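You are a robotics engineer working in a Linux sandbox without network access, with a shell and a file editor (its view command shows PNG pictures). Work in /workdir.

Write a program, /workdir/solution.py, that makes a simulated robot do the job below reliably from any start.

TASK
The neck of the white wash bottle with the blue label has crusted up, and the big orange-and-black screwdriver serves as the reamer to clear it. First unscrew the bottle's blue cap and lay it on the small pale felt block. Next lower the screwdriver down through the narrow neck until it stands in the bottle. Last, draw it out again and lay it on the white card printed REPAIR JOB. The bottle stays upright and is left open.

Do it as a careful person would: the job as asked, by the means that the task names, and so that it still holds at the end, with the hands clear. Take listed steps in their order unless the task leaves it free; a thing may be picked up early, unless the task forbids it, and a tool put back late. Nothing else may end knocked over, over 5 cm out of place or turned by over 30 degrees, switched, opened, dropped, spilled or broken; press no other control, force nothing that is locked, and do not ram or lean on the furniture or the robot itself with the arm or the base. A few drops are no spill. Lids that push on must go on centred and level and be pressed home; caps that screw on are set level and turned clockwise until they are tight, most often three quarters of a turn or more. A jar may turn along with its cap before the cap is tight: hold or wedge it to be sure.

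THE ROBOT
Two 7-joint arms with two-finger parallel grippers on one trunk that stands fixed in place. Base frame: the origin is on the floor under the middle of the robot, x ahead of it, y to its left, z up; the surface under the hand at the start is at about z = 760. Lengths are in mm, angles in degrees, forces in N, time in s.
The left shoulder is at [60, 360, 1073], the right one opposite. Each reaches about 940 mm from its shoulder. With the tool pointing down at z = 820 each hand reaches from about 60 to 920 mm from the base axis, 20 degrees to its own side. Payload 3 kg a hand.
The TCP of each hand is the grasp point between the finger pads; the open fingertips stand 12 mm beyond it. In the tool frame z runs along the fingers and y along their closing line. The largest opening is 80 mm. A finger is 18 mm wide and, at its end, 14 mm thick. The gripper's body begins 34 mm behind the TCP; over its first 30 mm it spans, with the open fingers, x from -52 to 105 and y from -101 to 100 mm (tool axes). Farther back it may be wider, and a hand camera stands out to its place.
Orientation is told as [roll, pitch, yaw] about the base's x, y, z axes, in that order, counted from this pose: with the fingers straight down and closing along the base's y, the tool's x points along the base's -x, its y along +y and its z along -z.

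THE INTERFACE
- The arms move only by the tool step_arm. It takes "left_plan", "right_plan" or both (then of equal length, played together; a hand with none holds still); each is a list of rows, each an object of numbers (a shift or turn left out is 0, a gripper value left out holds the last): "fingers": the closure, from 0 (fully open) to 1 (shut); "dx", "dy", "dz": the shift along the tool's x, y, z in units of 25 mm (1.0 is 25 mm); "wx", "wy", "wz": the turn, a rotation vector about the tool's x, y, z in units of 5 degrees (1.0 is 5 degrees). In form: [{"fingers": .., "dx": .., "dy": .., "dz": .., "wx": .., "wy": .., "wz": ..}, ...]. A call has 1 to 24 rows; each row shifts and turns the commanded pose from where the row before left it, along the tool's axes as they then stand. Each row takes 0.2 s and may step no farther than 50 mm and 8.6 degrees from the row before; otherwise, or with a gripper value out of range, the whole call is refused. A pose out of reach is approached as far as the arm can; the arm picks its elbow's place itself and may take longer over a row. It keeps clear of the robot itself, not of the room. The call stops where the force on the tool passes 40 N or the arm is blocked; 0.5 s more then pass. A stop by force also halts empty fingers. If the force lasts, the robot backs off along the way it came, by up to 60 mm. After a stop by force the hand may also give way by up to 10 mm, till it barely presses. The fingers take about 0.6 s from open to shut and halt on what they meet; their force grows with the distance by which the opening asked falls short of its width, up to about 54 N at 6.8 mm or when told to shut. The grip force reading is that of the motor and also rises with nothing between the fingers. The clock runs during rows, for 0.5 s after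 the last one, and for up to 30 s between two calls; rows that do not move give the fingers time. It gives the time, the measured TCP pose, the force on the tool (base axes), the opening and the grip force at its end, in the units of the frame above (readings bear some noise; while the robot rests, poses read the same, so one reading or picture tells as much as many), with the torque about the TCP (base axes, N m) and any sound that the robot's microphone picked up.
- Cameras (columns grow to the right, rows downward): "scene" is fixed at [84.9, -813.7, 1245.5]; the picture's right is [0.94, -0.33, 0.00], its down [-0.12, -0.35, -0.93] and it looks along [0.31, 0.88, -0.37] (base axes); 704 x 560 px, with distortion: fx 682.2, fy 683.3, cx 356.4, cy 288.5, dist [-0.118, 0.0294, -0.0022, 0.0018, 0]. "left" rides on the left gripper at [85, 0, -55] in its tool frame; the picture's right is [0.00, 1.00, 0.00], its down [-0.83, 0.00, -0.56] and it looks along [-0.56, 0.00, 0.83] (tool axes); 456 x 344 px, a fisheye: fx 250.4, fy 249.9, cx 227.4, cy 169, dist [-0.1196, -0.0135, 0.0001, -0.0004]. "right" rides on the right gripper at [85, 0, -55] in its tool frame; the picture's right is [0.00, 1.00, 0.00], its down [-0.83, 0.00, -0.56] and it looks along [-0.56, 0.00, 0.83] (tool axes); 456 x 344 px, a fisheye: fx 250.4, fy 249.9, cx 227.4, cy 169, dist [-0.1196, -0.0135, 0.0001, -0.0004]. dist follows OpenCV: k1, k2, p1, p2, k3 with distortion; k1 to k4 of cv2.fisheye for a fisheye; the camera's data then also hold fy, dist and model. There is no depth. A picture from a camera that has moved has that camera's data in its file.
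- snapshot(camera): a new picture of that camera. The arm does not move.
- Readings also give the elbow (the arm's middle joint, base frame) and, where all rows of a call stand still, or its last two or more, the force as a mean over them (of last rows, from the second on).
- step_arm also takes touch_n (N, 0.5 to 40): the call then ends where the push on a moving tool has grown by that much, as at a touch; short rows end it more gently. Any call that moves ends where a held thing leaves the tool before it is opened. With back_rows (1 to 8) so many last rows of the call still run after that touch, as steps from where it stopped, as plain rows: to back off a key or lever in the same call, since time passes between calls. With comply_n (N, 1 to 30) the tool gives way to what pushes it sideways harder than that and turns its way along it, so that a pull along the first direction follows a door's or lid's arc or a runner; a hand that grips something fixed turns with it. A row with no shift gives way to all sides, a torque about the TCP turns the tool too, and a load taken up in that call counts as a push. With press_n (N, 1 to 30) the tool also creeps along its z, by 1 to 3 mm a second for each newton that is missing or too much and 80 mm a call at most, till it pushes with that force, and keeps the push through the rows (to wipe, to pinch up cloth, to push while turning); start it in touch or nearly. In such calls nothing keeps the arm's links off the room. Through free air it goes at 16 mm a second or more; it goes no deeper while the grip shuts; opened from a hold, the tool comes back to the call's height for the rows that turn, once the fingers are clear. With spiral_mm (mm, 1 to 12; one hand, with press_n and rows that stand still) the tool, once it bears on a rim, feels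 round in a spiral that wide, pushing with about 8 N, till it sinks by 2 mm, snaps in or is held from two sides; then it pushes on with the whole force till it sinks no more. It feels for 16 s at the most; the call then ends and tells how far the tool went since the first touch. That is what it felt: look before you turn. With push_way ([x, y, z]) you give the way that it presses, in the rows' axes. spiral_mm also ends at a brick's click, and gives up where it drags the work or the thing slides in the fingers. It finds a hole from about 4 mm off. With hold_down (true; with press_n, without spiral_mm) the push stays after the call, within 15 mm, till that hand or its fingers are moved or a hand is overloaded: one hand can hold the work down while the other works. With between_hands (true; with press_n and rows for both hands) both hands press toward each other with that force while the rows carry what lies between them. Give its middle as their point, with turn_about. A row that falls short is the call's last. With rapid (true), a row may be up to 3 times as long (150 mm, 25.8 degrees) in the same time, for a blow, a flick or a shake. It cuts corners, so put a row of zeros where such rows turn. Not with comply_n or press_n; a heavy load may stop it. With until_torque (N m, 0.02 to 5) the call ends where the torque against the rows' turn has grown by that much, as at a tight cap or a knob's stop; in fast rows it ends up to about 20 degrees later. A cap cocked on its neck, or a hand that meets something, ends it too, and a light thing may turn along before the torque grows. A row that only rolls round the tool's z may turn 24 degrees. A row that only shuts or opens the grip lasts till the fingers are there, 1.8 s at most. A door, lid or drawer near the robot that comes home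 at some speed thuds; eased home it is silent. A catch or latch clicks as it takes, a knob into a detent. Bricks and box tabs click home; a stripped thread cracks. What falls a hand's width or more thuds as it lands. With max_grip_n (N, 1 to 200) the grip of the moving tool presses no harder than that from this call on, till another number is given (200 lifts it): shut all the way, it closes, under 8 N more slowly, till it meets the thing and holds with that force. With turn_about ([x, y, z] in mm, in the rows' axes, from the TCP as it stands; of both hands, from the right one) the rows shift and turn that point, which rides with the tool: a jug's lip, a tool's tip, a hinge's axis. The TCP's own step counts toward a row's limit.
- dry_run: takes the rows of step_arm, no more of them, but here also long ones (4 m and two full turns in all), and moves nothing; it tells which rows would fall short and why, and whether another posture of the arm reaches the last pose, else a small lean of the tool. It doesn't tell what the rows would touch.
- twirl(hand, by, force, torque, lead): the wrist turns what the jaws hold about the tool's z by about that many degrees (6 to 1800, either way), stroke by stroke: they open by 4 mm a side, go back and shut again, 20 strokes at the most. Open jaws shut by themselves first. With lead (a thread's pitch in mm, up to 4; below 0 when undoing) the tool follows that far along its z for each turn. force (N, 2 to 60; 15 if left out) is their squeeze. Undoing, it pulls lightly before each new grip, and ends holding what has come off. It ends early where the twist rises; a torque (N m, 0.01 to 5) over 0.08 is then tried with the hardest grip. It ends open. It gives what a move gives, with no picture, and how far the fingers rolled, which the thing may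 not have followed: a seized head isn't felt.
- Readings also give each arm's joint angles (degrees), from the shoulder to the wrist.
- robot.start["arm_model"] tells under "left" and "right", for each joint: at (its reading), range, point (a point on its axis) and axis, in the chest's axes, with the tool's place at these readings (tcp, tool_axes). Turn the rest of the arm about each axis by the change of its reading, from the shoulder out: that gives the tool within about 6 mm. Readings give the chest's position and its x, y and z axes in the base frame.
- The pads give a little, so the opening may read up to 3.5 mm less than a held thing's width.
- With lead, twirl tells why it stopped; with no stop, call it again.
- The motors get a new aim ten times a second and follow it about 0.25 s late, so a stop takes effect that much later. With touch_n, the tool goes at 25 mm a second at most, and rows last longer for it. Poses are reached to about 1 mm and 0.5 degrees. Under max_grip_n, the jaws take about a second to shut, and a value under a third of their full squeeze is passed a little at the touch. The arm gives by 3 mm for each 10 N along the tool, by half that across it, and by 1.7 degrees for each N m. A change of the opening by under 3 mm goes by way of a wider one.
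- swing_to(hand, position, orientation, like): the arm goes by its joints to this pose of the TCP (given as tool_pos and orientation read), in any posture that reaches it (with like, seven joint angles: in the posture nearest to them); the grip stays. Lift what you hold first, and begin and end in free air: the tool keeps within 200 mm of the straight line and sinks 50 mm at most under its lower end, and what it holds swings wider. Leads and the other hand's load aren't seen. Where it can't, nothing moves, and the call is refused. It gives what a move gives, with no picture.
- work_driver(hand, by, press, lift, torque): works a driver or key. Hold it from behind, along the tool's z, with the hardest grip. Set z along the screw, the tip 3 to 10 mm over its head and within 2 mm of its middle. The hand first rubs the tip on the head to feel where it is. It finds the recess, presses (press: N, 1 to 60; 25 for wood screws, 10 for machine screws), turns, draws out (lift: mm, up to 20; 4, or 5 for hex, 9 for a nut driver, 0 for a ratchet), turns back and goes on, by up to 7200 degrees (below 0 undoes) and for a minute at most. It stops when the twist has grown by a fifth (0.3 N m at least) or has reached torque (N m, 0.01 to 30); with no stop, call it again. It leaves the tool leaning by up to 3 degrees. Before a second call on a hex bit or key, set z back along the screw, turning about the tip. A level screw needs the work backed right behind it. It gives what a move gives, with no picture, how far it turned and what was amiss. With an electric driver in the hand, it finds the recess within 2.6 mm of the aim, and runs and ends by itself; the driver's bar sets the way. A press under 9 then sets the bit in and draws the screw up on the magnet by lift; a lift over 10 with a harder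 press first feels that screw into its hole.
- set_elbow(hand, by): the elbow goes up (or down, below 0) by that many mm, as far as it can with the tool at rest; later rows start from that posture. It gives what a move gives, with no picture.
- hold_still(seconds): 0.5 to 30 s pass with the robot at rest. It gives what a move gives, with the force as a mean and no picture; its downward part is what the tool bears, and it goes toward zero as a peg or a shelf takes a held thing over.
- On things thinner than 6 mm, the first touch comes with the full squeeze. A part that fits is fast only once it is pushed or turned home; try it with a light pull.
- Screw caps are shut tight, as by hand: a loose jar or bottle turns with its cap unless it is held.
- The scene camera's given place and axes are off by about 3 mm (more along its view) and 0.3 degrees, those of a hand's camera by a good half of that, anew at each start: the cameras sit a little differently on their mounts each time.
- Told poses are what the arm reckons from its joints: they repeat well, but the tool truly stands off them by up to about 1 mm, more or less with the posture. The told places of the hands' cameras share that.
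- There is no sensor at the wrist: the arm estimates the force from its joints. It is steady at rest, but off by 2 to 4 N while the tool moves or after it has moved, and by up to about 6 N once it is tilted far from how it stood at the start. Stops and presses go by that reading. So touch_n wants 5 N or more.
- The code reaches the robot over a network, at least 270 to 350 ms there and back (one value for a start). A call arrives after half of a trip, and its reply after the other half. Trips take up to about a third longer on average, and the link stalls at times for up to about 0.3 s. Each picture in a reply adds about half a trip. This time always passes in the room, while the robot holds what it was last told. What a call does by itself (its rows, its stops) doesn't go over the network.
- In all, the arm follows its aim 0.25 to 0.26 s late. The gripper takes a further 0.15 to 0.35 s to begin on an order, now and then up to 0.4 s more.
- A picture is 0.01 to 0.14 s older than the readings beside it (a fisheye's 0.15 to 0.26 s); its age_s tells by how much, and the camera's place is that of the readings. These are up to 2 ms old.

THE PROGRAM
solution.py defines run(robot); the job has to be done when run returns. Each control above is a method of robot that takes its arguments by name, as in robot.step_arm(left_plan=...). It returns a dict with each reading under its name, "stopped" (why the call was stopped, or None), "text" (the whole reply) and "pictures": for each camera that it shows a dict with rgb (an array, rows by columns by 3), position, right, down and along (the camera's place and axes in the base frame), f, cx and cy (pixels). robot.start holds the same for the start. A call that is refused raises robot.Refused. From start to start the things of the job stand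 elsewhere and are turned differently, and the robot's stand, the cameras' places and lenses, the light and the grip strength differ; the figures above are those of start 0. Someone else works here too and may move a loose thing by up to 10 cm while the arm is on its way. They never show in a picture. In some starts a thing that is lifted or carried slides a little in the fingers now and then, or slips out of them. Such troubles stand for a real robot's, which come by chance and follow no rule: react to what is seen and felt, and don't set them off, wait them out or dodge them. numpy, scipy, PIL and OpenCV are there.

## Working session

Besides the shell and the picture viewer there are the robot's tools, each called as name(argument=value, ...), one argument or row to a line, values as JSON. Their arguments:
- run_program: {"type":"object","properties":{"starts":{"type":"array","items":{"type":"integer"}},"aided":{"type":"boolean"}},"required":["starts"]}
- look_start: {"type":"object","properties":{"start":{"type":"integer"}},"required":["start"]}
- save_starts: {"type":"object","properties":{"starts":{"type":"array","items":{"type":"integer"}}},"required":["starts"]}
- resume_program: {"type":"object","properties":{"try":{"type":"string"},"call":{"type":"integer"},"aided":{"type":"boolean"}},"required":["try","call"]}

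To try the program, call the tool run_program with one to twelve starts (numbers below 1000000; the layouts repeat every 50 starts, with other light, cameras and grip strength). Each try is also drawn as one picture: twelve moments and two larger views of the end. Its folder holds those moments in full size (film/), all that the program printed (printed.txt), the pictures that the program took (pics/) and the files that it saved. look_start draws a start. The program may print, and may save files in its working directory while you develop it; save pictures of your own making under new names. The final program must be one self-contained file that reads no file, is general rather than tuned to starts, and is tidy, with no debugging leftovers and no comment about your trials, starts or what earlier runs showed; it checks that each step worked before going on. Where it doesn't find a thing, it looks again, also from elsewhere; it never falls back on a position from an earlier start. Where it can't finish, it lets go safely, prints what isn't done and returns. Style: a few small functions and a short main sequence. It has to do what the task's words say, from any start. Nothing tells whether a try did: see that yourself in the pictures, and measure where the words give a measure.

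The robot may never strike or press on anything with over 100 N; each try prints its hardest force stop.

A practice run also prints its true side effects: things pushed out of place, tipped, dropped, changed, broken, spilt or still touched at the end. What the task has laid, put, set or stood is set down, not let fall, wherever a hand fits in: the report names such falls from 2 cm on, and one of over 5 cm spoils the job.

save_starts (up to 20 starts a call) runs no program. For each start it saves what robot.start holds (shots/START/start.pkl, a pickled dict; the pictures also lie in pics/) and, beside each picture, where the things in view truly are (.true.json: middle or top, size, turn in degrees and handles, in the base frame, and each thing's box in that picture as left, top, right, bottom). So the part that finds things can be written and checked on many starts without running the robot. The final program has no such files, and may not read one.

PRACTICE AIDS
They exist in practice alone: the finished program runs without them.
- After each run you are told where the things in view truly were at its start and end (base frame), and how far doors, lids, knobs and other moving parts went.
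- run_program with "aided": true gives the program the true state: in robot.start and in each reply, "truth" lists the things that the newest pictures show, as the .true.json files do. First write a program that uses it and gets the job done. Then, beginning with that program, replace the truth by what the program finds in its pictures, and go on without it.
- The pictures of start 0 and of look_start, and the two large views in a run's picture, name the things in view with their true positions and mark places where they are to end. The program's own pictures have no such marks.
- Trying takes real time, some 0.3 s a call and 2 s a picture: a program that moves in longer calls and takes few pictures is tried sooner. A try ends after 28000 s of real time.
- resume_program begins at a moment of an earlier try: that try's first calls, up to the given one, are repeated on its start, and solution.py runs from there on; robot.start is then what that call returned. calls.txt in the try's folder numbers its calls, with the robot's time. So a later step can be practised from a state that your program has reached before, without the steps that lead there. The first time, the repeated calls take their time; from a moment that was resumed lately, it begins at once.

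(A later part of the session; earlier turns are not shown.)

```bash
cd /workdir; cat src/e_job.py
```

```text
# ---------------------------------------------------------------- ways to take and to put things

Ways = namedtuple("Ways", "routes costs holds")
CAP_FOOT = 145  # height over the bench of the cap on the bottle
TWIRL_HOLD = DOWN @ shift(z=-14.5)


def level(vectors):
    flat = vectors * (1, 1, 0)
    return flat / length(flat)[..., None]


def bottle_holds(cell):
    """Ways to steady the bottle from the side, with the hand's camera on top."""
    yaw, height, pitch = combinations(range(-120, 121, 10), (62, 54, 70), (2, 6))
    tools = pose(place(cell.things["bottle"])) @ shift(z=height) @ turn(z=yaw + 180)
    tools = tools @ turn(y=-90 - pitch) @ shift(z=-6)
    back = -level(axis(tools))
    return Ways(routes_to(tools, 130 * back + 165 * UP, 55 * back, 55 * back),
                pitch / 3 + abs(height - 60) / 10, None)


def cap_twirls(cell):
    cap = pose(place(cell.things["bottle"]) + CAP_FOOT * UP) @ turn(z=np.arange(0, 360, 15))
    return Ways(routes_to(cap @ inverse(TWIRL_HOLD), 110 * UP, 60 * UP, 70 * UP),
                np.zeros(len(cap)), None)


def cap_grasps(cell):
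    yaw, lean = combinations(range(0, 360, 15), (0, 12, -12))
    holds = turn(y=lean) @ TWIRL_HOLD @ shift(z=-abs(lean) / 8)
    tools = pose(place(cell.things["cap"])) @ turn(z=yaw) @ inverse(holds)
    return Ways(routes_to(tools, 185 * UP, 70 * UP, 185 * UP), abs(lean) / 6, holds)


def cap_puts(cell, load):
    yaw, lean, along = combinations(range(0, 360, 15), (0, 7, -7, 14, -14), (0, 8, -8))
    caps = cell.things["block"] @ shift(along, 0, 25 + 16 * np.sin(np.radians(abs(lean))))
    tools = caps @ turn(z=yaw) @ turn(y=lean) @ inverse(load.hold)
    return Ways(routes_to(tools, 170 * UP, 75 * UP, 90 * UP), abs(lean) / 4 + abs(along) / 4, None)


def driver_holds(along, pitch, depth=0):
    """The screwdriver in the tool: the gripped point on its axis, and its angle from the tool's z."""
    near_bottle = np.maximum(along + abs(pitch) - 70, 0) / 3
    costs = np.where(along < 0, abs(along + 50) / 12 + near_bottle, 6 + along / 30)
    costs = costs + abs(abs(pitch) - 75) / 20 + 2 * (pitch < 0) + depth / 3
    return shift(z=depth) @ turn(y=pitch) @ shift(z=-along), costs


def standing_grasps(cell):
    along, pitch, spin = combinations((-50, -62, -40), (-60, -75, -88), range(0, 360, 15))
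    driver, (holds, costs) = cell.things["driver"], driver_holds(along, pitch)
    tools = facing(driver, (1e6, 0, 0)) @ turn(z=spin) @ inverse(holds)
    back = -level(axis(tools))
    return Ways(routes_to(tools, 110 * back + 70 * UP, 60 * back, -135 * axis(driver)), costs, holds)


def lying_grasps(cell, pitches, asides, skews):
    """Fingers that stand aside of the screwdriver, or askew, draw it to them as they close."""
    along, pitch, side, roll, aside, skew, depth = combinations(
        (*range(-80, -19, 10), 15, 35, 55, 70, 82), pitches, (1, -1), (0, 7, -7), asides, skews, (1, 5))
    holds, costs = driver_holds(along, side * pitch, depth)
    driver, balls = facing(cell.things["driver"], 1e6 * UP), round_balls("driver", pose())
    grip = driver @ shift(y=aside, z=along)
    drawn = pose(place(grip)) @ turn(z=skew) @ pose(-place(grip)) @ grip @ shift(z=-along)
    path = np.hstack([carry(share * drawn + (1 - share) * driver, balls[:, :3]) for share in (0.5, 1)])
    gaps = Planner(cell.arms[0], SPAN).gap(path, np.tile(balls[:, 3], 2), 100, ["driver"])
    free = (gaps > 2) | (abs(aside) + abs(skew) <= 5)
    tools = drawn @ turn(z=roll + 180 * (side < 0)) @ inverse(holds)
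    costs = costs + abs(roll) / 8 + abs(aside) / 20 + abs(skew) / 5
    return Ways(routes_to(tools, 190 * UP, 80 * UP, 190 * UP), np.where(free, costs, np.inf), holds)


def grasps(cell, name, opening):
    if name == "cap":
        return cap_grasps(cell)
    if cell.states[name] == "standing":
        return standing_grasps(cell)
    if opening == SPAN:
        return lying_grasps(cell, range(41, 122, 10), (0, 5, -5), [0])
    return lying_grasps(cell, range(51, 112, 20), range(-27, 28, 9), range(-30, 31, 15))


def driver_stands(cell, load):
    drivers = pose(place(cell.things["bottle"])) @ turn(z=np.arange(0, 360, 15)) @ STANDING
    tools = drivers @ inverse(load.hold)
    return Ways(routes_to(tools, 165 * UP, 122 * UP, -50 * level(axis(tools))),
                np.full(len(tools), 0 if load.by_handle else np.inf), None)


def driver_puts(cell, load):
    yaw, roll, along, aside = combinations(range(0, 360, 15), (0, 180), (18, 0), (0, 12, -12))
    drivers = cell.things["card"] @ turn(z=yaw) @ shift(along, aside, 2) @ LYING @ turn(z=roll)
    across = abs(np.sin(np.radians(yaw)))
    return Ways(routes_to(drivers @ inverse(load.hold), 190 * UP, 80 * UP, 100 * UP),
                4 * across + (18 - along) * (0.1 + across) / 2 + abs(aside) / 6, None)


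def bench_puts(cell, load):
    """Ways to lay a load on a free part of the bench, with room round it for the next grip."""
    x, y, yaw, roll = combinations(range(-280, -99, 20), range(-400, 401, 25), range(0, 360, 20), (0, 180))
    spots = cell.things["bath"] @ shift(x, y) @ turn(z=yaw)
    spots = spots @ (LYING if load.name == "driver" else pose()) @ turn(z=roll)
    balls, planner = round_balls(load.name, pose()), Planner(cell.arms[0], SPAN, load)
    points, thick = carry(spots, balls[:, :3]), balls[:, 3] > 14
    free = ((planner.gap(points, balls[:, 3], 100) > 6)
            & (distance(BOXES["card"], cell.things["card"], points).min(1) > 20)
            & (points[..., 0].min(1) > cell.things["bath"][0, 3] - DEPTH + 25))
    room = np.minimum(planner.gap(points[:, thick], 20, 100), planner.gap(points[:, thick] + 80 * UP, 70, 100))
    costs = np.maximum(30 - room, 0) / 3 + length(place(spots) - place(cell.things[load.name])) / 80
    best = np.argsort(np.where(free, costs, np.inf))[:min(free.sum(), 1000)]
    return Ways(routes_to(spots[best] @ inverse(load.hold), 190 * UP, 60 * UP, 100 * UP), costs[best], None)


PUTS = {"block": cap_puts, "bottle": driver_stands, "card": driver_puts, "bench": bench_puts}
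SQUEEZES = {"bottle": 40, "cap": 40, "driver": 200}


def put_plans(arm, load, onto):
    return Planner(arm, SPAN, load, onto).plans(*PUTS[onto](arm.cell, load)[:2])


def plan_pick(cell, name, onto, opening):
    """The best way for either hand to pick a thing up so that it can then put it in its place."""
    ways, options = grasps(cell, name, opening), []
    for arm in (arm for arm in cell.arms if not arm.load):
        tried = []
        for plan in Planner(arm, opening).plans(ways.routes, ways.costs):
            load = Load(name, ways.holds[plan.choice])
            if not any(np.allclose(load.hold, hold) for hold in tried):
                tried.append(load.hold)
                detour = onto == "bottle" and not load.by_handle
                put = next(put_plans(arm, load, "bench" if detour else onto), None)
                options.append(put and (plan.cost + put.cost, plan, load, opening))
            if len(tried) >= (2 if any(options) else 12):
                break
    return cheapest(options, f"pick up the {name}")[1:]


def plan_unscrewing(cell):
    """Plans for one hand to steady the bottle and for the other to twirl the cap."""
    holds, twirls, options = bottle_holds(cell), cap_twirls(cell), []
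    for twirler in cell.arms:
        put = next(put_plans(twirler, Load("cap", TWIRL_HOLD), "block"), None)
        in_the_way = np.maximum(-holds.routes[:, 2, 1, 2] * np.sign(twirler.chain.points[1, 1]), 0)
        plans = Planner(twirler.other, 80).plans(holds.routes, holds.costs + 4 * in_the_way)
        for hold in islice(plans, 20):
            if Planner(twirler, 40, beside=hold.postures[2]).hand_gap(twirls.routes[:, 2]).min() > 3:
                twirl = next(Planner(twirler, SPAN, beside=hold.postures[::2]).plans(*twirls[:2]), None)
                if twirl:
                    options.append((hold.cost + twirl.cost + (put.cost if put else 99), hold, twirl))
                    break
    return cheapest(options, "unscrew the cap")[1:]


def plan_reaming(arm):
    """Plans to stand the screwdriver in the bottle, and for the other hand's camera to watch."""
    neck = place(arm.cell.things["bottle"]) + 150 * UP
    for plan in islice(put_plans(arm, arm.load, "bottle"), 10):
        bearing = np.degrees(np.arctan2(plan.route[2, 1, 1], plan.route[2, 0, 1]))
        views = Planner(arm.other, 80, beside=plan.postures[1]).viewpoints(
            [neck, neck + 150 * UP], 250, (-55, 55, -45, 45, -65, 65), bearing, ("bottle", "driver"))
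        for view in islice(views, 5):
            around = Planner(arm, SPAN, arm.load, "bottle", view.postures[0])
            if min(around.hand_gap(plan.route).min(), around.link_gap(plan.postures).min()) > 12:
                return plan, view
    raise Blocked("there is no way to lower the screwdriver into the bottle")


def renewed(plan, ways):
    """The plan's route after a new look, if it is still much the same and still clear."""
    route = ways.routes[plan.choice]
    change = inverse(plan.route[2]) @ route[2]
    if length(place(change)) > 15 or length(rotation_vector(change)) > 12:
        raise Mishap("a thing has moved")
    if plan.planner.hand_gap(waypoints(route)).min() < -0.5:
        raise Mishap("a thing is in the hand's way")
    return route


# ---------------------------------------------------------------- picking up and putting down

def approach(plan, name, ways):
    """Go down to the plan's hover pose, looking at the thing on the way; return the route.

    Close up, a load hides too much for a second look.
    """
    arm = plan.planner.arm
    arm.enter(plan)
    for _ in range(1 if arm.load else 2):
        arm.cell.confirm(name, arm.look())
        route = renewed(plan, ways())
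        arm.slide(route[1])
    return route


def pick_up(cell, name, onto):
    cell.need(name)
    try:
        plan, load, opening = plan_pick(cell, name, onto, SPAN)
    except Blocked:
        plan, load, opening = plan_pick(cell, name, onto, 80)
    arm = plan.planner.arm
    arm.open(opening)
    route = approach(plan, name, lambda: grasps(cell, name, opening))
    arm.way_out.append(route[1])
    cell.doubt(name)
    if arm.slide(route[2], 5, touch_n=10):
        raise Mishap(f"the {arm.name} hand met something on its way to the {name}")
    arm.grip(load.width, SQUEEZES[name])
    arm.load, arm.way_out = load, [route[3]]
    arm.leave()
    return arm


def lower(arm, route):
    """Lower the load until it rests, then let go and draw back."""
    name = arm.load.name
    arm.way_out.append(route[1])
    touched = (arm.slide(shift(z=6) @ route[2], 5, touch_n=6)
               or arm.slide(shift(z=-13) @ route[2], 1.2, touch_n=5))
    log('lower', arm.name, touched, place(arm.pose)[2] - place(route[2])[2])  # DEV
    if not touched or place(arm.pose)[2] > place(route[2])[2] + 14:
        raise Mishap(f"the {name} did not come to rest where it should")
    arm.cell.things[name] = arm.pose @ arm.load.hold
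    arm.open(SPAN)
    arm.way_out.pop()
    arm.slide(route[3])


def set_aside(arm):
    name = arm.load.name
    plan = cheapest(islice(put_plans(arm, arm.load, "bench"), 1), f"lay the {name} down")
    arm.enter(plan)
    arm.slide(plan.route[1])
    lower(arm, plan.route)
    arm.cell.see(name, arm.look())


def fetch(cell, name, onto):
    """A plan to put a thing in its place, once it is in a hand.

    If it cannot get there as it is held, it is laid on the bench and taken anew.
    """
    for _ in range(3):
        arm = cell.carrier(name) or pick_up(cell, name, onto)
        cell.need(onto)
        plan = next(put_plans(arm, arm.load, onto), None)
        if plan:
            return plan
        set_aside(arm)
    raise Blocked(f"there is no way to bring the {name} to the {onto}")


def put(cell, name, onto):
    """Lay a thing in its place and return a picture of it there."""
    plan = fetch(cell, name, onto)
    arm = plan.planner.arm
    lower(arm, approach(plan, onto, lambda: PUTS[onto](cell, arm.load)))
    return arm.look()


def gauge_neck(cell, view):
    """Correct the bottle's place across a slanting view; along it, the last place is the surer."""
    last = cell.things["bottle"]
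    cell.confirm("bottle", view)
    ray = level(place(last) - view.eye)
    depth = place(cell.things["bottle"] - last) @ ray
    if abs(depth) > 12:
        cell.doubt("bottle")
        raise Mishap("the bottle has moved")
    cell.things["bottle"] = pose(-depth * ray) @ cell.things["bottle"]


def gauge_load(arm, *views):
    """Measure how the screwdriver has slid and turned between the pads."""
    look = LOOKS["driver"]["lying"]._replace(spread=(6, 1.5, 4, 2.5, 7, 4))
    found, score = refine("driver", look, arm.pose @ arm.load.hold, views, arm.pose)
    log('gauge', arm, found, score); aid('gauge', 'driver', found)  # DEV
    if score < 0.35:
        back_off(arm.cell)
        set_aside(arm)
        raise Mishap("the screwdriver is not to be seen in the hand")
    arm.load = Load("driver", inverse(arm.pose) @ found)


def lies_on(cell, name, state, onto, within):
    cell.need(name)
    offset = place(inverse(cell.things[onto]) @ cell.things[name])[:2]
    return cell.states.get(name) == state and bool((abs(offset) < within).all())


# ---------------------------------------------------------------- the job

def steady_bottle(cell, hold, twirl):
    """Grip the bottle with one hand, and bring the other one over its cap."""
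    holder, twirler = hold.planner.arm, twirl.planner.arm
    holder.open(80)
    holder.enter(hold)
    cell.confirm("bottle", holder.look())
    holder.slide(renewed(hold, bottle_holds(cell))[1])
    twirler.open(SPAN)
    twirler.enter(twirl, alone=False)
    holder.way_out.append(holder.pose)
    for back in (55, 36, 18, 0):
        cell.confirm("bottle", twirler.look())
        route = renewed(hold, bottle_holds(cell))
        holder.slide(pose(back / 55 * (place(route[1]) - place(route[2]))) @ route[2], 12)
        holder.way_out[-1] = route[3]
    holder.grip(60, SQUEEZES["bottle"])
    twirler.slide(renewed(twirl, cap_twirls(cell))[1])
    cell.confirm("bottle", twirler.look())
    return holder, twirler


def unscrew_cap(cell):
    hold, twirl = plan_unscrewing(cell)
    holder, twirler = steady_bottle(cell, hold, twirl)
    route = renewed(twirl, cap_twirls(cell))
    twirler.slide(route[1])
    twirler.way_out.append(route[3])
    twirler.slide(route[2], 15)
    twirler.grip(32, SQUEEZES["cap"])
    cell.reading = cell.robot.twirl(hand=twirler.name, by=-900, force=SQUEEZES["cap"], lead=-3)
    log('twirl', cell.reading["text"][-200:], twirler.opening)  # DEV
    twirler.way_out = [shift(z=70) @ twirler.pose]
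    cell.doubt("bottle")
    if "come off" not in cell.reading["text"]:
        raise Mishap("the cap has not come off")
    twirler.load, cell.things["cap"] = Load("cap", TWIRL_HOLD), twirler.pose @ TWIRL_HOLD
    twirler.leave()
    holder.open(80)
    holder.leave()
    cell.see("bottle", twirler.look())


def open_bottle(cell):
    if not cell.carrier("cap"):
        cell.need("bottle", *(name for name in ("block", "driver", "card") if name not in cell.things))
        if cell.states["bottle"] == "shut":
            unscrew_cap(cell)
    lay_cap(cell)


def lay_cap(cell):
    if not lies_on(cell, "cap", "on block", "block", (24, 14)):
        cell.see("cap", put(cell, "cap", "block"))
        if not lies_on(cell, "cap", "on block", "block", (24, 14)):
            raise Mishap("the cap is not on the block")


def stand_driver(cell):
    arm = fetch(cell, "driver", "bottle").planner.arm
    plan, watch = plan_reaming(arm)
    arm.enter(plan)
    arm.other.enter(watch, alone=False)
    arm.slide(plan.route[1])
    for _ in range(2):
        view = arm.other.look()
        gauge_neck(cell, view)
        gauge_load(arm, view, arm.look())
        route = renewed(plan, driver_stands(cell, arm.load))
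        arm.slide(route[1])
    cell.doubt("bottle")
    lower(arm, route)
    cell.reading = cell.robot.hold_still(seconds=1)
    cell.see("driver", arm.other.look())
    cell.need("driver")
    if cell.states["driver"] != "standing":
        raise Mishap("the screwdriver does not stand in the bottle")


def lay_driver(cell):
    if not lies_on(cell, "driver", "lying", "card", (45, 28)):
        view = put(cell, "driver", "card")
        cell.see("driver", view)
        cell.see("card", view)
        cell.need("card")
        if not lies_on(cell, "driver", "lying", "card", (45, 28)):
            raise Mishap("the screwdriver is not on the card")


def look_over(cell):
    cell.doubt("bottle", "cap", "driver", "card")
    cell.need("bottle", "cap", "driver", "card")
    lay_cap(cell)
    lay_driver(cell)


def back_off(cell):
    """Let go of whatever is gripped but not carried, and draw both hands into free air."""
    for arm in sorted(cell.arms, key=lambda arm: -place(arm.pose)[2]):
        if not arm.load:
            arm.open(80 if arm.opening > 57 else SPAN)
        arm.leave()


def stand_down(cell):
    back_off(cell)
    for arm in cell.arms:
        if arm.load:
            set_aside(arm)
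    cell.arms[0].leave()
    cell.arms[0].swing_alone(cell.arms[0].rest)


def attempt(cell, what, step, tries=9):
    """Do a step. After a mishap back off and try again, after two with a new look at things."""
    for failures in range(tries):
        try:
            if failures:
                back_off(cell)
            if failures > 1:
                cell.doubt("bottle", "cap", "block", "driver", "card")
            step(cell)
            log('done', step.__name__, cell.reading["t"])  # DEV
            return True
        except (Mishap, cell.robot.Refused) as mishap:
            print(f"While trying to {what}: {mishap}.")
    return False


def run(robot):
    cell = Cell(robot)
    steps = [("unscrew the cap and lay it on the felt block", open_bottle),
             ("stand the screwdriver in the bottle", stand_driver),
             ("draw the screwdriver out and lay it on the card", lay_driver),
             ("see that everything is still in its place", look_over)]
    while steps and attempt(cell, *steps[0]):
        steps.pop(0)
    if not attempt(cell, "draw back with empty hands", stand_down):
        steps.append(("draw back with empty hands", stand_down))
    print("Not done: " + "; ".join(what for what, _ in steps) if steps else "Done.")
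```

```bash
cd /workdir; cat src/a_geometry.py src/b_vision.py src/c_solids.py
```

```text
"""Unscrew the wash bottle's cap, ream the neck with the screwdriver and lay both aside.

Lengths are in mm, angles in degrees and forces in N. A pose is a 4 x 4 matrix in the base
frame; most functions also take stacks of poses. Round things have their axis along their z.
"""
from collections import namedtuple
from itertools import islice, product

import cv2
import numpy as np
from scipy.spatial.transform import Rotation

BENCH = 760.0  # height of the bench
DEPTH = 313.0  # from its front edge to the middle of the ultrasonic bath
UP = np.array([0.0, 0.0, 1.0])
RNG = np.random.default_rng(0)


# ---------------------------------------------------------------- poses

def pose(position=(0, 0, 0), rotation=np.eye(3)):
    out = np.zeros(np.broadcast_shapes(np.shape(position)[:-1], np.shape(rotation)[:-2]) + (4, 4))
    out[..., :3, :3], out[..., :3, 3], out[..., 3, 3] = rotation, position, 1
    return out


def shift(x=0, y=0, z=0):
    return pose(np.stack(np.broadcast_arrays(x, y, z), -1))


def turn(x=0, y=0, z=0):
    vector = np.radians(np.stack(np.broadcast_arrays(x, y, z), -1))
    return pose(rotation=Rotation.from_rotvec(vector).as_matrix())


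def place(poses):
    return poses[..., :3, 3]


def axis(poses):
    return poses[..., :3, 2]


def carry(poses, points):
    return points @ poses[..., :3, :3].swapaxes(-1, -2) + poses[..., None, :3, 3]


def length(vectors):
    return np.linalg.norm(vectors, axis=-1)


def rotation_vector(poses):
    return Rotation.from_matrix(poses[..., :3, :3]).as_rotvec(degrees=True)


def combinations(*choices):
    return np.array(list(product(*choices)), float).T


inverse = np.linalg.inv
DOWN = turn(y=180)


# ---------------------------------------------------------------- what things look like

BLUE, BLUISH, ORANGE, DARK, EDGE, PURPLE, FELT, WARM, PAPER, PRINT = range(10)

# A look is a set of marks: pairs of points, with a feature that drops from the first to the second.
Look = namedtuple("Look", "marks rest yaws spread least")


def marks(feature, inner, outer):
    inner, outer = np.broadcast_arrays(np.array(inner, float), np.array(outer, float))
    return np.c_[inner, outer, np.full(len(inner), feature)]


def edge(feature, points, outward, gaps=(1.5, 4)):
    steps = [gap * np.array(outward) for gap in gaps]
    return np.vstack([marks(feature, points - step, points + step) for step in steps])


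def rectangle(x, y, z):
    """Points along a level rectangle, and the outward direction at each."""
    sides = [((s * x, t * y, z), (s, 0, 0)) for s in (-1, 1) for t in np.arange(-5, 6, 2) / 7]
    sides += [((t * x, s * y, z), (0, s, 0)) for s in (-1, 1) for t in np.arange(-5, 6, 2) / 7]
    return np.array(sides).swapaxes(0, 1)


def arc(start, end, count):
    angles = np.radians(np.linspace(start, end, count))
    return np.c_[np.cos(angles), np.sin(angles), 0 * angles]


def cap_marks(top, foot):
    far, near = arc(90, 270, 11), arc(-80, 80, 9)
    return np.vstack([edge(BLUE, 16 * far + top * UP, far), edge(BLUE, 16 * near + foot * UP, near)])


def neck_marks():
    near, rim = arc(-90, 90, 11), arc(-100, 100, 7)
    collar = 15 * near + 141.5 * UP
    return np.vstack([marks(BLUISH, collar, collar + 3 * near - 5 * UP),
                      marks(BLUISH, collar, collar - 4 * near + 5 * UP),
                      marks(DARK, 8 * rim + 158 * UP, 12.5 * rim + 157 * UP)])


def lid_marks():
    rim, outward = rectangle(62, 103, 81)
    return np.vstack([edge(BLUE, *rectangle(52, 88, 126), (3, 8)),
                      edge(PURPLE, rim + (-3, 270, 0), outward, (3, 8))])


def block_marks():
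    rim, outward = rectangle(30, 20, 25)
    return np.vstack([edge(FELT, rim, outward, (2, 4)), marks(EDGE, rim, rim - 5 * outward),
                      marks(WARM, rim - 8 * outward, rim + 22 * outward - 25 * UP)])


def card_marks():
    title = np.array([(x, 24, 2) for x in range(-45, 46, 6)])
    return np.vstack([edge(PAPER, *rectangle(63.5, 38, 2), (2, 5)),
                      marks(PRINT, title, title + (0, 10, 0)), marks(PRINT, title, title - (0, 10, 0))])


def flanks(*stations):
    return np.vstack([edge(feature, np.array([(0, s * radius, z)]), (0, s, 0))
                      for feature, z, radius in stations for s in (-1, 1)])


ENDS = np.vstack([flanks((ORANGE, -94, 14.5), (ORANGE, -89, 15.5), (ORANGE, -20, 12.7),
                         (ORANGE, -13, 12.7), (ORANGE, -6, 12.3)),
                  edge(ORANGE, 12.7 * arc(-45, 45, 4) - 25 * UP, -UP),
                  edge(ORANGE, 16 * arc(-50, 50, 4) - 85 * UP, UP)])
GRIP = flanks((DARK, -75, 16), (DARK, -55, 16), (DARK, -35, 14.5))
SHAFT = np.vstack([marks(EDGE, [(0, 2.5 * s, z)], [(0, 7 * s, z)])
                   for z in range(10, 100, 8) for s in (-1, 1)])
LYING, STANDING = shift(z=13) @ turn(y=93), shift(z=157) @ DOWN
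SLIDES, TURNS, LEANS = (4, 4, 0, 0, 0, 0), (4, 4, 0, 0, 0, 4), (4, 4, 0, 7, 7, 0)
LOOKS = {
    "bath": {"shut": Look(lid_marks(), pose(), [0], SLIDES, 0.62)},
    "bottle": {"shut": Look(cap_marks(161, 140), pose(), [0], SLIDES, 0.68),
               "open": Look(neck_marks(), pose(), range(0, 360, 45), SLIDES, 0.68)},
    "cap": {"on bench": Look(cap_marks(16, 0), pose(), [0], SLIDES, 0.65),
            "on block": Look(cap_marks(16, 0), shift(z=25), [0], SLIDES, 0.65)},
    "block": {"lying": Look(block_marks(), pose(), range(0, 180, 10), TURNS, 0.55)},
    "card": {"lying": Look(card_marks(), pose(), range(0, 360, 5), TURNS, 0.7)},
    "driver": {"lying": Look(np.vstack([ENDS, GRIP, SHAFT]), LYING, range(0, 360, 6), TURNS, 0.66),
               "standing": Look(ENDS, STANDING, range(0, 360, 45), LEANS, 0.66)},
}


# ---------------------------------------------------------------- finding things in pictures

class View:
    """A hand camera's picture as colour features, each measured against the bench's colour."""

    def __init__(self, picture, bath):
        self.picture, self.bath, self.eye = picture, bath, np.array(picture["position"], float)
        self.axes = np.array([picture[name] for name in ("right", "down", "along")]).T
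        logs = np.log(cv2.GaussianBlur(picture["rgb"].astype(np.float32), (0, 0), 0.8) + 6)
        middle = logs[60:230, 90:370].reshape(-1, 3)
        palest = np.argsort(np.ptp(middle, axis=1) - 0.3 * middle[:, 1])[:len(middle) // 2]
        logs -= np.median(middle[palest], 0)
        red, green, blue = cv2.split(logs)
        warm, pink = red - blue, (red + blue) / 2 - green
        pale = (abs(warm) < 0.25) & (abs(pink) < 0.08) & (green > -0.9)
        beige = pale & (pink - 0.3 * warm < 0.035)
        self.features = np.vstack([
            np.clip(np.minimum(-warm / 0.6, (blue - green) / 0.35), 0, 1),
            np.clip(-warm / 0.3, -0.3, 3),
            np.clip((warm - 0.15) / 0.55, 0, 1),
            -logs.max(2) / 0.4,
            np.minimum(np.hypot(*np.gradient(green)) / 0.08, 1.5),
            np.clip((pink - 0.05) / 0.2, 0, 1),
            np.where(beige, (warm + 0.22 * green) / 0.045, np.nan),
            np.where(beige & (green > -0.45), warm / 0.045, np.nan),
            np.where(pale & (pink < 0.04), (pink - 0.5 * warm + 0.1 * green) / 0.04, np.nan),
            np.where(pale, -green / 0.25, np.nan)]).astype(np.float32)

    def pixels(self, points):
        picture = self.picture
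        local = ((points - self.eye) @ self.axes).astype(np.float32)
        off_axis = np.hypot(local[..., 0], local[..., 1]) + 1e-6
        angle = np.arctan2(off_axis, local[..., 2])
        scale = angle * np.polyval([*picture["dist"][::-1], 1], angle ** 2) / off_axis
        u = local[..., 0] * scale * picture["f"] + picture["cx"] - 0.5
        v = local[..., 1] * scale * picture["fy"] + picture["cy"] - 0.5
        inside = (angle < 1.0) & (v > 0) & (v < 0.88 * len(picture["rgb"]))
        return np.where(inside, u, -9), v

    def reaches(self, points):
        """Which points are over the bench, and neither in nor behind the things fixed on it."""
        if self.bath is None:
            return np.ones(len(points), bool)
        rays = points + np.linspace(0, 0.7, 15)[:, None, None] * (self.eye - points)
        on_bench = points[:, 0] > self.bath[0, 3] - DEPTH
        return on_bench & (distance(BOXES["bath"], self.bath, rays).min(0) > -5)

    def read(self, points, feature):
        """The features at a 2-D array of points; NaN where the picture has nothing to tell."""
        u, v = self.pixels(points)
        v = v + feature * len(self.picture["rgb"])
        return cv2.remap(self.features, np.float32(u), np.float32(v), cv2.INTER_LINEAR,
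                         borderValue=np.nan)


def facing(poses, eye):
    """Round things' poses, spun about their axes till their x points toward the eye."""
    local = np.einsum("...ij,...i->...j", poses[..., :3, :3], eye - place(poses))
    return poses @ turn(z=np.degrees(np.arctan2(local[..., 1], local[..., 0])))


def contrast(inner, outer):
    return np.nan_to_num(np.clip(inner - outer, -0.5, 1))


def agreement(name, look, poses, views):
    """How well each pose explains the two views that show the thing best, from 0 to 1."""
    scores = []
    for view in views:
        seen = facing(poses, view.eye) if name in OUTLINES else poses
        inner, outer = carry(seen, look.marks[:, :3]), carry(seen, look.marks[:, 3:6])
        drops = contrast(view.read(inner, look.marks[:, 6]), view.read(outer, look.marks[:, 6]))
        scores.append(drops.mean(1))
    return np.sort(scores, 0)[-2:].mean(0)


def refine(name, look, guess, views, frame=None):
    """Best pose near the guess and its score; the look's shifts and turns are those of frame."""
    frame = pose(place(guess)) if frame is None else frame

    def moved(steps):
        return frame @ pose(steps[:, :3]) @ turn(*steps[:, 3:].T) @ inverse(frame) @ guess

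    mean, spread = np.zeros(6), np.diag(np.square(look.spread))
    for count in (1000, 400) + (200,) * 5:
        steps = RNG.multivariate_normal(mean, spread, count)
        best = steps[np.argsort(-agreement(name, look, moved(steps), views))[:25]]
        mean, spread = best.mean(0), 2 * np.cov(best.T)
    found = moved(mean[None])
    return found[0], agreement(name, look, found, views)[0]


def sweep(name, look, view, low, high, cell=3):
    """Likely poses of a thing at rest, from sliding its marks over top views of a region."""
    rest = shift(z=BENCH) @ look.rest
    rest = facing(rest, 1e6 * UP) if name in OUTLINES else rest
    ends = carry(rest, look.marks[:, :6].reshape(-1, 3))
    pad = int(length(ends[:, :2]).max() / cell) + 2
    xs, ys = (np.arange(low[k] - pad * cell, high[k] + pad * cell, cell) for k in (0, 1))
    layers = list(zip(4 * np.rint(ends[:, 2] / 4), np.repeat(look.marks[:, 6], 2)))
    maps = {(z, feature): view.read(np.stack(np.broadcast_arrays(xs[:, None], ys, z), -1), feature)
            for z, feature in set(layers)}
    rows, columns = len(xs) - 2 * pad, len(ys) - 2 * pad
    scores = np.zeros((len(look.yaws), rows, columns), np.float32)
    for score, yaw in zip(scores, look.yaws):
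        cells = np.rint(carry(turn(z=yaw), ends)[:, :2] / cell).astype(int) + pad
        windows = [maps[layer][i:i + rows, j:j + columns] for layer, (i, j) in zip(layers, cells)]
        score += sum(map(contrast, windows[::2], windows[1::2]))
    best = scores.max(0)
    peaks = np.argwhere(best == cv2.dilate(best, np.ones((9, 9))))
    guesses = np.array([shift(xs[i + pad], ys[j + pad]) @ turn(z=look.yaws[scores[:, i, j].argmax()])
                        for i, j in peaks[np.argsort(-best[tuple(peaks.T)])[:30]]]) @ rest
    return guesses[view.reaches(place(guesses) + 8 * UP)][:3]


def recognise(name, views, low, high, last):
    """The pose and state in which the views show a thing at rest in a region, or None.

    A thing is more readily believed if two views agree on it, or if it is at its last place.
    """
    fits = [(0, None, None)]
    for state, look in LOOKS[name].items():
        for guess in [g for view in views[-2:] for g in sweep(name, look, view, low, high)]:
            found, score = refine(name, look, guess, views)
            alone = max(agreement(name, look, found[None], [view])[0] for view in views)
            belief = max(alone, 1.2 * score * (len(views) > 1)) / look.least
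            stayed = last is not None and length(place(found - last)) < 10 and length(axis(found - last)) < 0.4
            fits.append((belief * (1.8 if stayed else 1), found, state))
    belief, found, state = max(fits, key=lambda fit: fit[0])
    log('recognise', name, belief, state, found, len(views))  # DEV
    if belief < 1:
        return None
    if name == "block" and last is not None and found[0, :2] @ last[0, :2] < 0:
        found = found @ turn(z=180)
    return found, state


# ---------------------------------------------------------------- what things are shaped like

# Rounded boxes, each as: middle x, y, z, half sizes, rounding.
BOXES = {
    "stand": [(60, 360, 900, 0, 0, 170, 80), (60, -360, 900, 0, 0, 170, 80),
              (30, 360, 760, 50, 40, 20, 50), (30, -360, 760, 50, 40, 20, 50),
              (-165, 0, 1150, 0, 0, 410, 40), (-130, 0, 1530, 30, 80, 20, 60)],
    "bath": [(0, 0, 63, 55, 89, 63, 0), (-35, 0, 134, 0, 0, 0, 10),           # the bath, and
             (0, -270, 41, 78, 116, 41, 0), (0, 270, 41, 66, 107, 41, 0),     # its neighbours
             (-45, 270, 91, 0, 0, 0, 12), (-165, -300, 0, 42, 78, 9, 0),
             (-155, 280, 0, 40, 78, 9, 0), (-20, 445, 0, 50, 45, 50, 0),
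             (-140, 480, 0, 20, 85, 15, 0), (-250, 563, 0, 25, 25, 95, 0),
             (152, -555, 0, 75, 95, 245, 0), (270, 0, 0, 25, 700, 175, 0),
             (270, 640, 0, 40, 40, 1500, 0)],
    "block": [(0, 0, 12.5, 30, 20, 12.5, 0)],
    "card": [(0, 0, 0, 64, 38, 2, 0)],
}
# Outlines of round things, each point as: z, radius.
OUTLINES = {
    "bottle": [(0, 30), (112, 30), (140, 16), (161, 16)],
    "cap": [(0, 16), (16, 16)],
    "driver": [(-102, 14), (-90, 16), (-45, 16), (-25, 13), (-2, 13), (1, 3), (102, 3)],
}
HAND = [(0, 0, -72, 14, 95, 32, 6), (-38, 0, -62, 11, 13, 15, 3), (92, 0, -65, 0, 0, 0, 22),
        (52, 0, -83, 25, 0, 8, 8), (0, 0, -175, 0, 0, 40, 50), (0, 62, -133, 0, 13, 0, 26),
        (0, -72, -122, 0, 23, 0, 12)]
SIGHT = shift(85, 0, -55) @ turn(y=-28)  # the hand camera, along the middle of its free view


def fingers(opening):
    return [(0, side * (opening / 2 + out), z, 7, 5, 8, 2)
            for side in (-1, 1) for out, z in ((7, 2), (19, -24))]


def box_balls(boxes):
    """Balls (x, y, z, radius) that cover the boxes' surfaces."""
    balls = []
    for box in np.array(boxes, float):
        grid = combinations(*(np.linspace(-h, h, int(np.ceil(h / 7)) + 1) for h in box[3:6])).T
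        skin = grid[(abs(grid) >= box[3:6]).any(1)]
        balls.append(np.c_[skin + box[:3], [box[6]] * len(skin)])
    return np.vstack(balls)


def round_balls(name, at):
    heights, radii = np.array(OUTLINES[name]).T
    along = np.linspace(heights[0] + 8, heights[-1] - 3, 2 + (heights[-1] - heights[0]) // 10)
    return np.c_[carry(at, along[:, None] * UP), np.interp(along, heights, radii)]


def distance(shape, at, points):
    """Signed distance from points to a shape (boxes or an outline) at a pose."""
    shape, local = np.array(shape, np.float32), np.float32((points - place(at)) @ at[:3, :3])
    if shape.shape[1] == 2:
        heights, radii = shape.T
        aside = np.hypot(local[..., 0], local[..., 1]) - np.interp(local[..., 2], heights, radii)
        beyond = np.maximum(heights[0] - local[..., 2], local[..., 2] - heights[-1])
        return signed([aside, beyond])
    return np.min([signed([abs(local[..., k] - box[k]) - box[k + 3] for k in range(3)]) - box[6]
                   for box in shape], 0)


def signed(excess):
    return np.sqrt(sum(np.maximum(e, 0) ** 2 for e in excess)) + np.minimum(np.max(excess, 0), 0)


# ---------------------------------------------------------------- kinematics

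class Chain:
    """One arm's joints. All methods take and give stacks of postures."""

    def __init__(self, model, chest):
        self.zero, self.points = np.array(model["at"]), np.array(model["point"]) + chest
        self.axes = np.array(model["axis"]) / length(model["axis"])[:, None]
        self.tool = pose(np.array(model["tcp"]) + chest, np.array(model["tool_axes"]).T)
        self.low, self.high = np.array(model["range"]).T
        self.low[3] += 30  # keep the elbow from straightening

    def forward(self, postures):
        """The tool's poses, and a point on each joint's axis with that axis."""
        frame, points, axes = pose(), [], []
        for point, direction, angles in zip(self.points, self.axes, (np.array(postures) - self.zero).T):
            frame = frame @ pose(point) @ turn(*np.outer(direction, angles)) @ pose(-point)
            points.append(frame[:, :3, :3] @ point + place(frame))
            axes.append(frame[:, :3, :3] @ direction)
        return frame @ self.tool, np.stack(points, 1), np.stack(axes, 1)

    def solve(self, postures, goals, rounds=6, relax=0):
        """Postures that reach the goals, and which do; relax eases them off the limits."""
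        middle, half = (self.high + self.low) / 2, (self.high - self.low) / 2
        for left in range(rounds, 0, -1):
            tools, points, axes = self.forward(postures)
            error = np.c_[(place(goals) - place(tools)) / 300,
                          np.radians(rotation_vector(goals @ inverse(tools)))]
            columns = np.concatenate([np.cross(axes, place(tools)[:, None] - points) / 300, axes], 2)
            rows = columns.swapaxes(1, 2)
            wish = (-relax * (left > 4) * ((postures - middle) / half) ** 7)[..., None]
            step = wish + columns @ np.linalg.solve(rows @ columns + 1e-3 * np.eye(6),
                                                    error[..., None] - rows @ wish)
            step = np.degrees(step[..., 0] / np.maximum(1, abs(step).max(1) / 0.4))
            postures = np.clip(postures + step, self.low, self.high)
        return postures, length(error) < 0.005

    def leeway(self, postures):
        return np.minimum(postures - self.low, self.high - postures).min(-1)

    def links(self, postures):
        """The tool's poses, and balls that cover the arm from the upper arm to the wrist."""
        tools, points, axes = self.forward(postures)
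        shoulder, elbow, wrist = points[:, 1], points[:, 3], points[:, 5]
        fore = axes[:, 4] * np.sign(np.sum(axes[:, 4] * (wrist - elbow), 1))[:, None]
        balls = [(0.3 * shoulder + 0.7 * points[:, 2], 65),
                 (elbow - 50 * axes[:, 3], 62), (elbow + 50 * axes[:, 3], 62),
                 ((wrist + place(tools) - 207 * axis(tools)) / 2, 54)]
        balls += [(wrist - back * fore + out * axes[:, 5], radius) for back, out, radius in
                  ((300, 0, 60), (230, 0, 58), (160, 55, 42), (90, 80, 40), (0, 75, 55), (0, 0, 56))]
        return tools, np.stack([np.c_[p, np.full(len(p), r)] for p, r in balls], 1)
```

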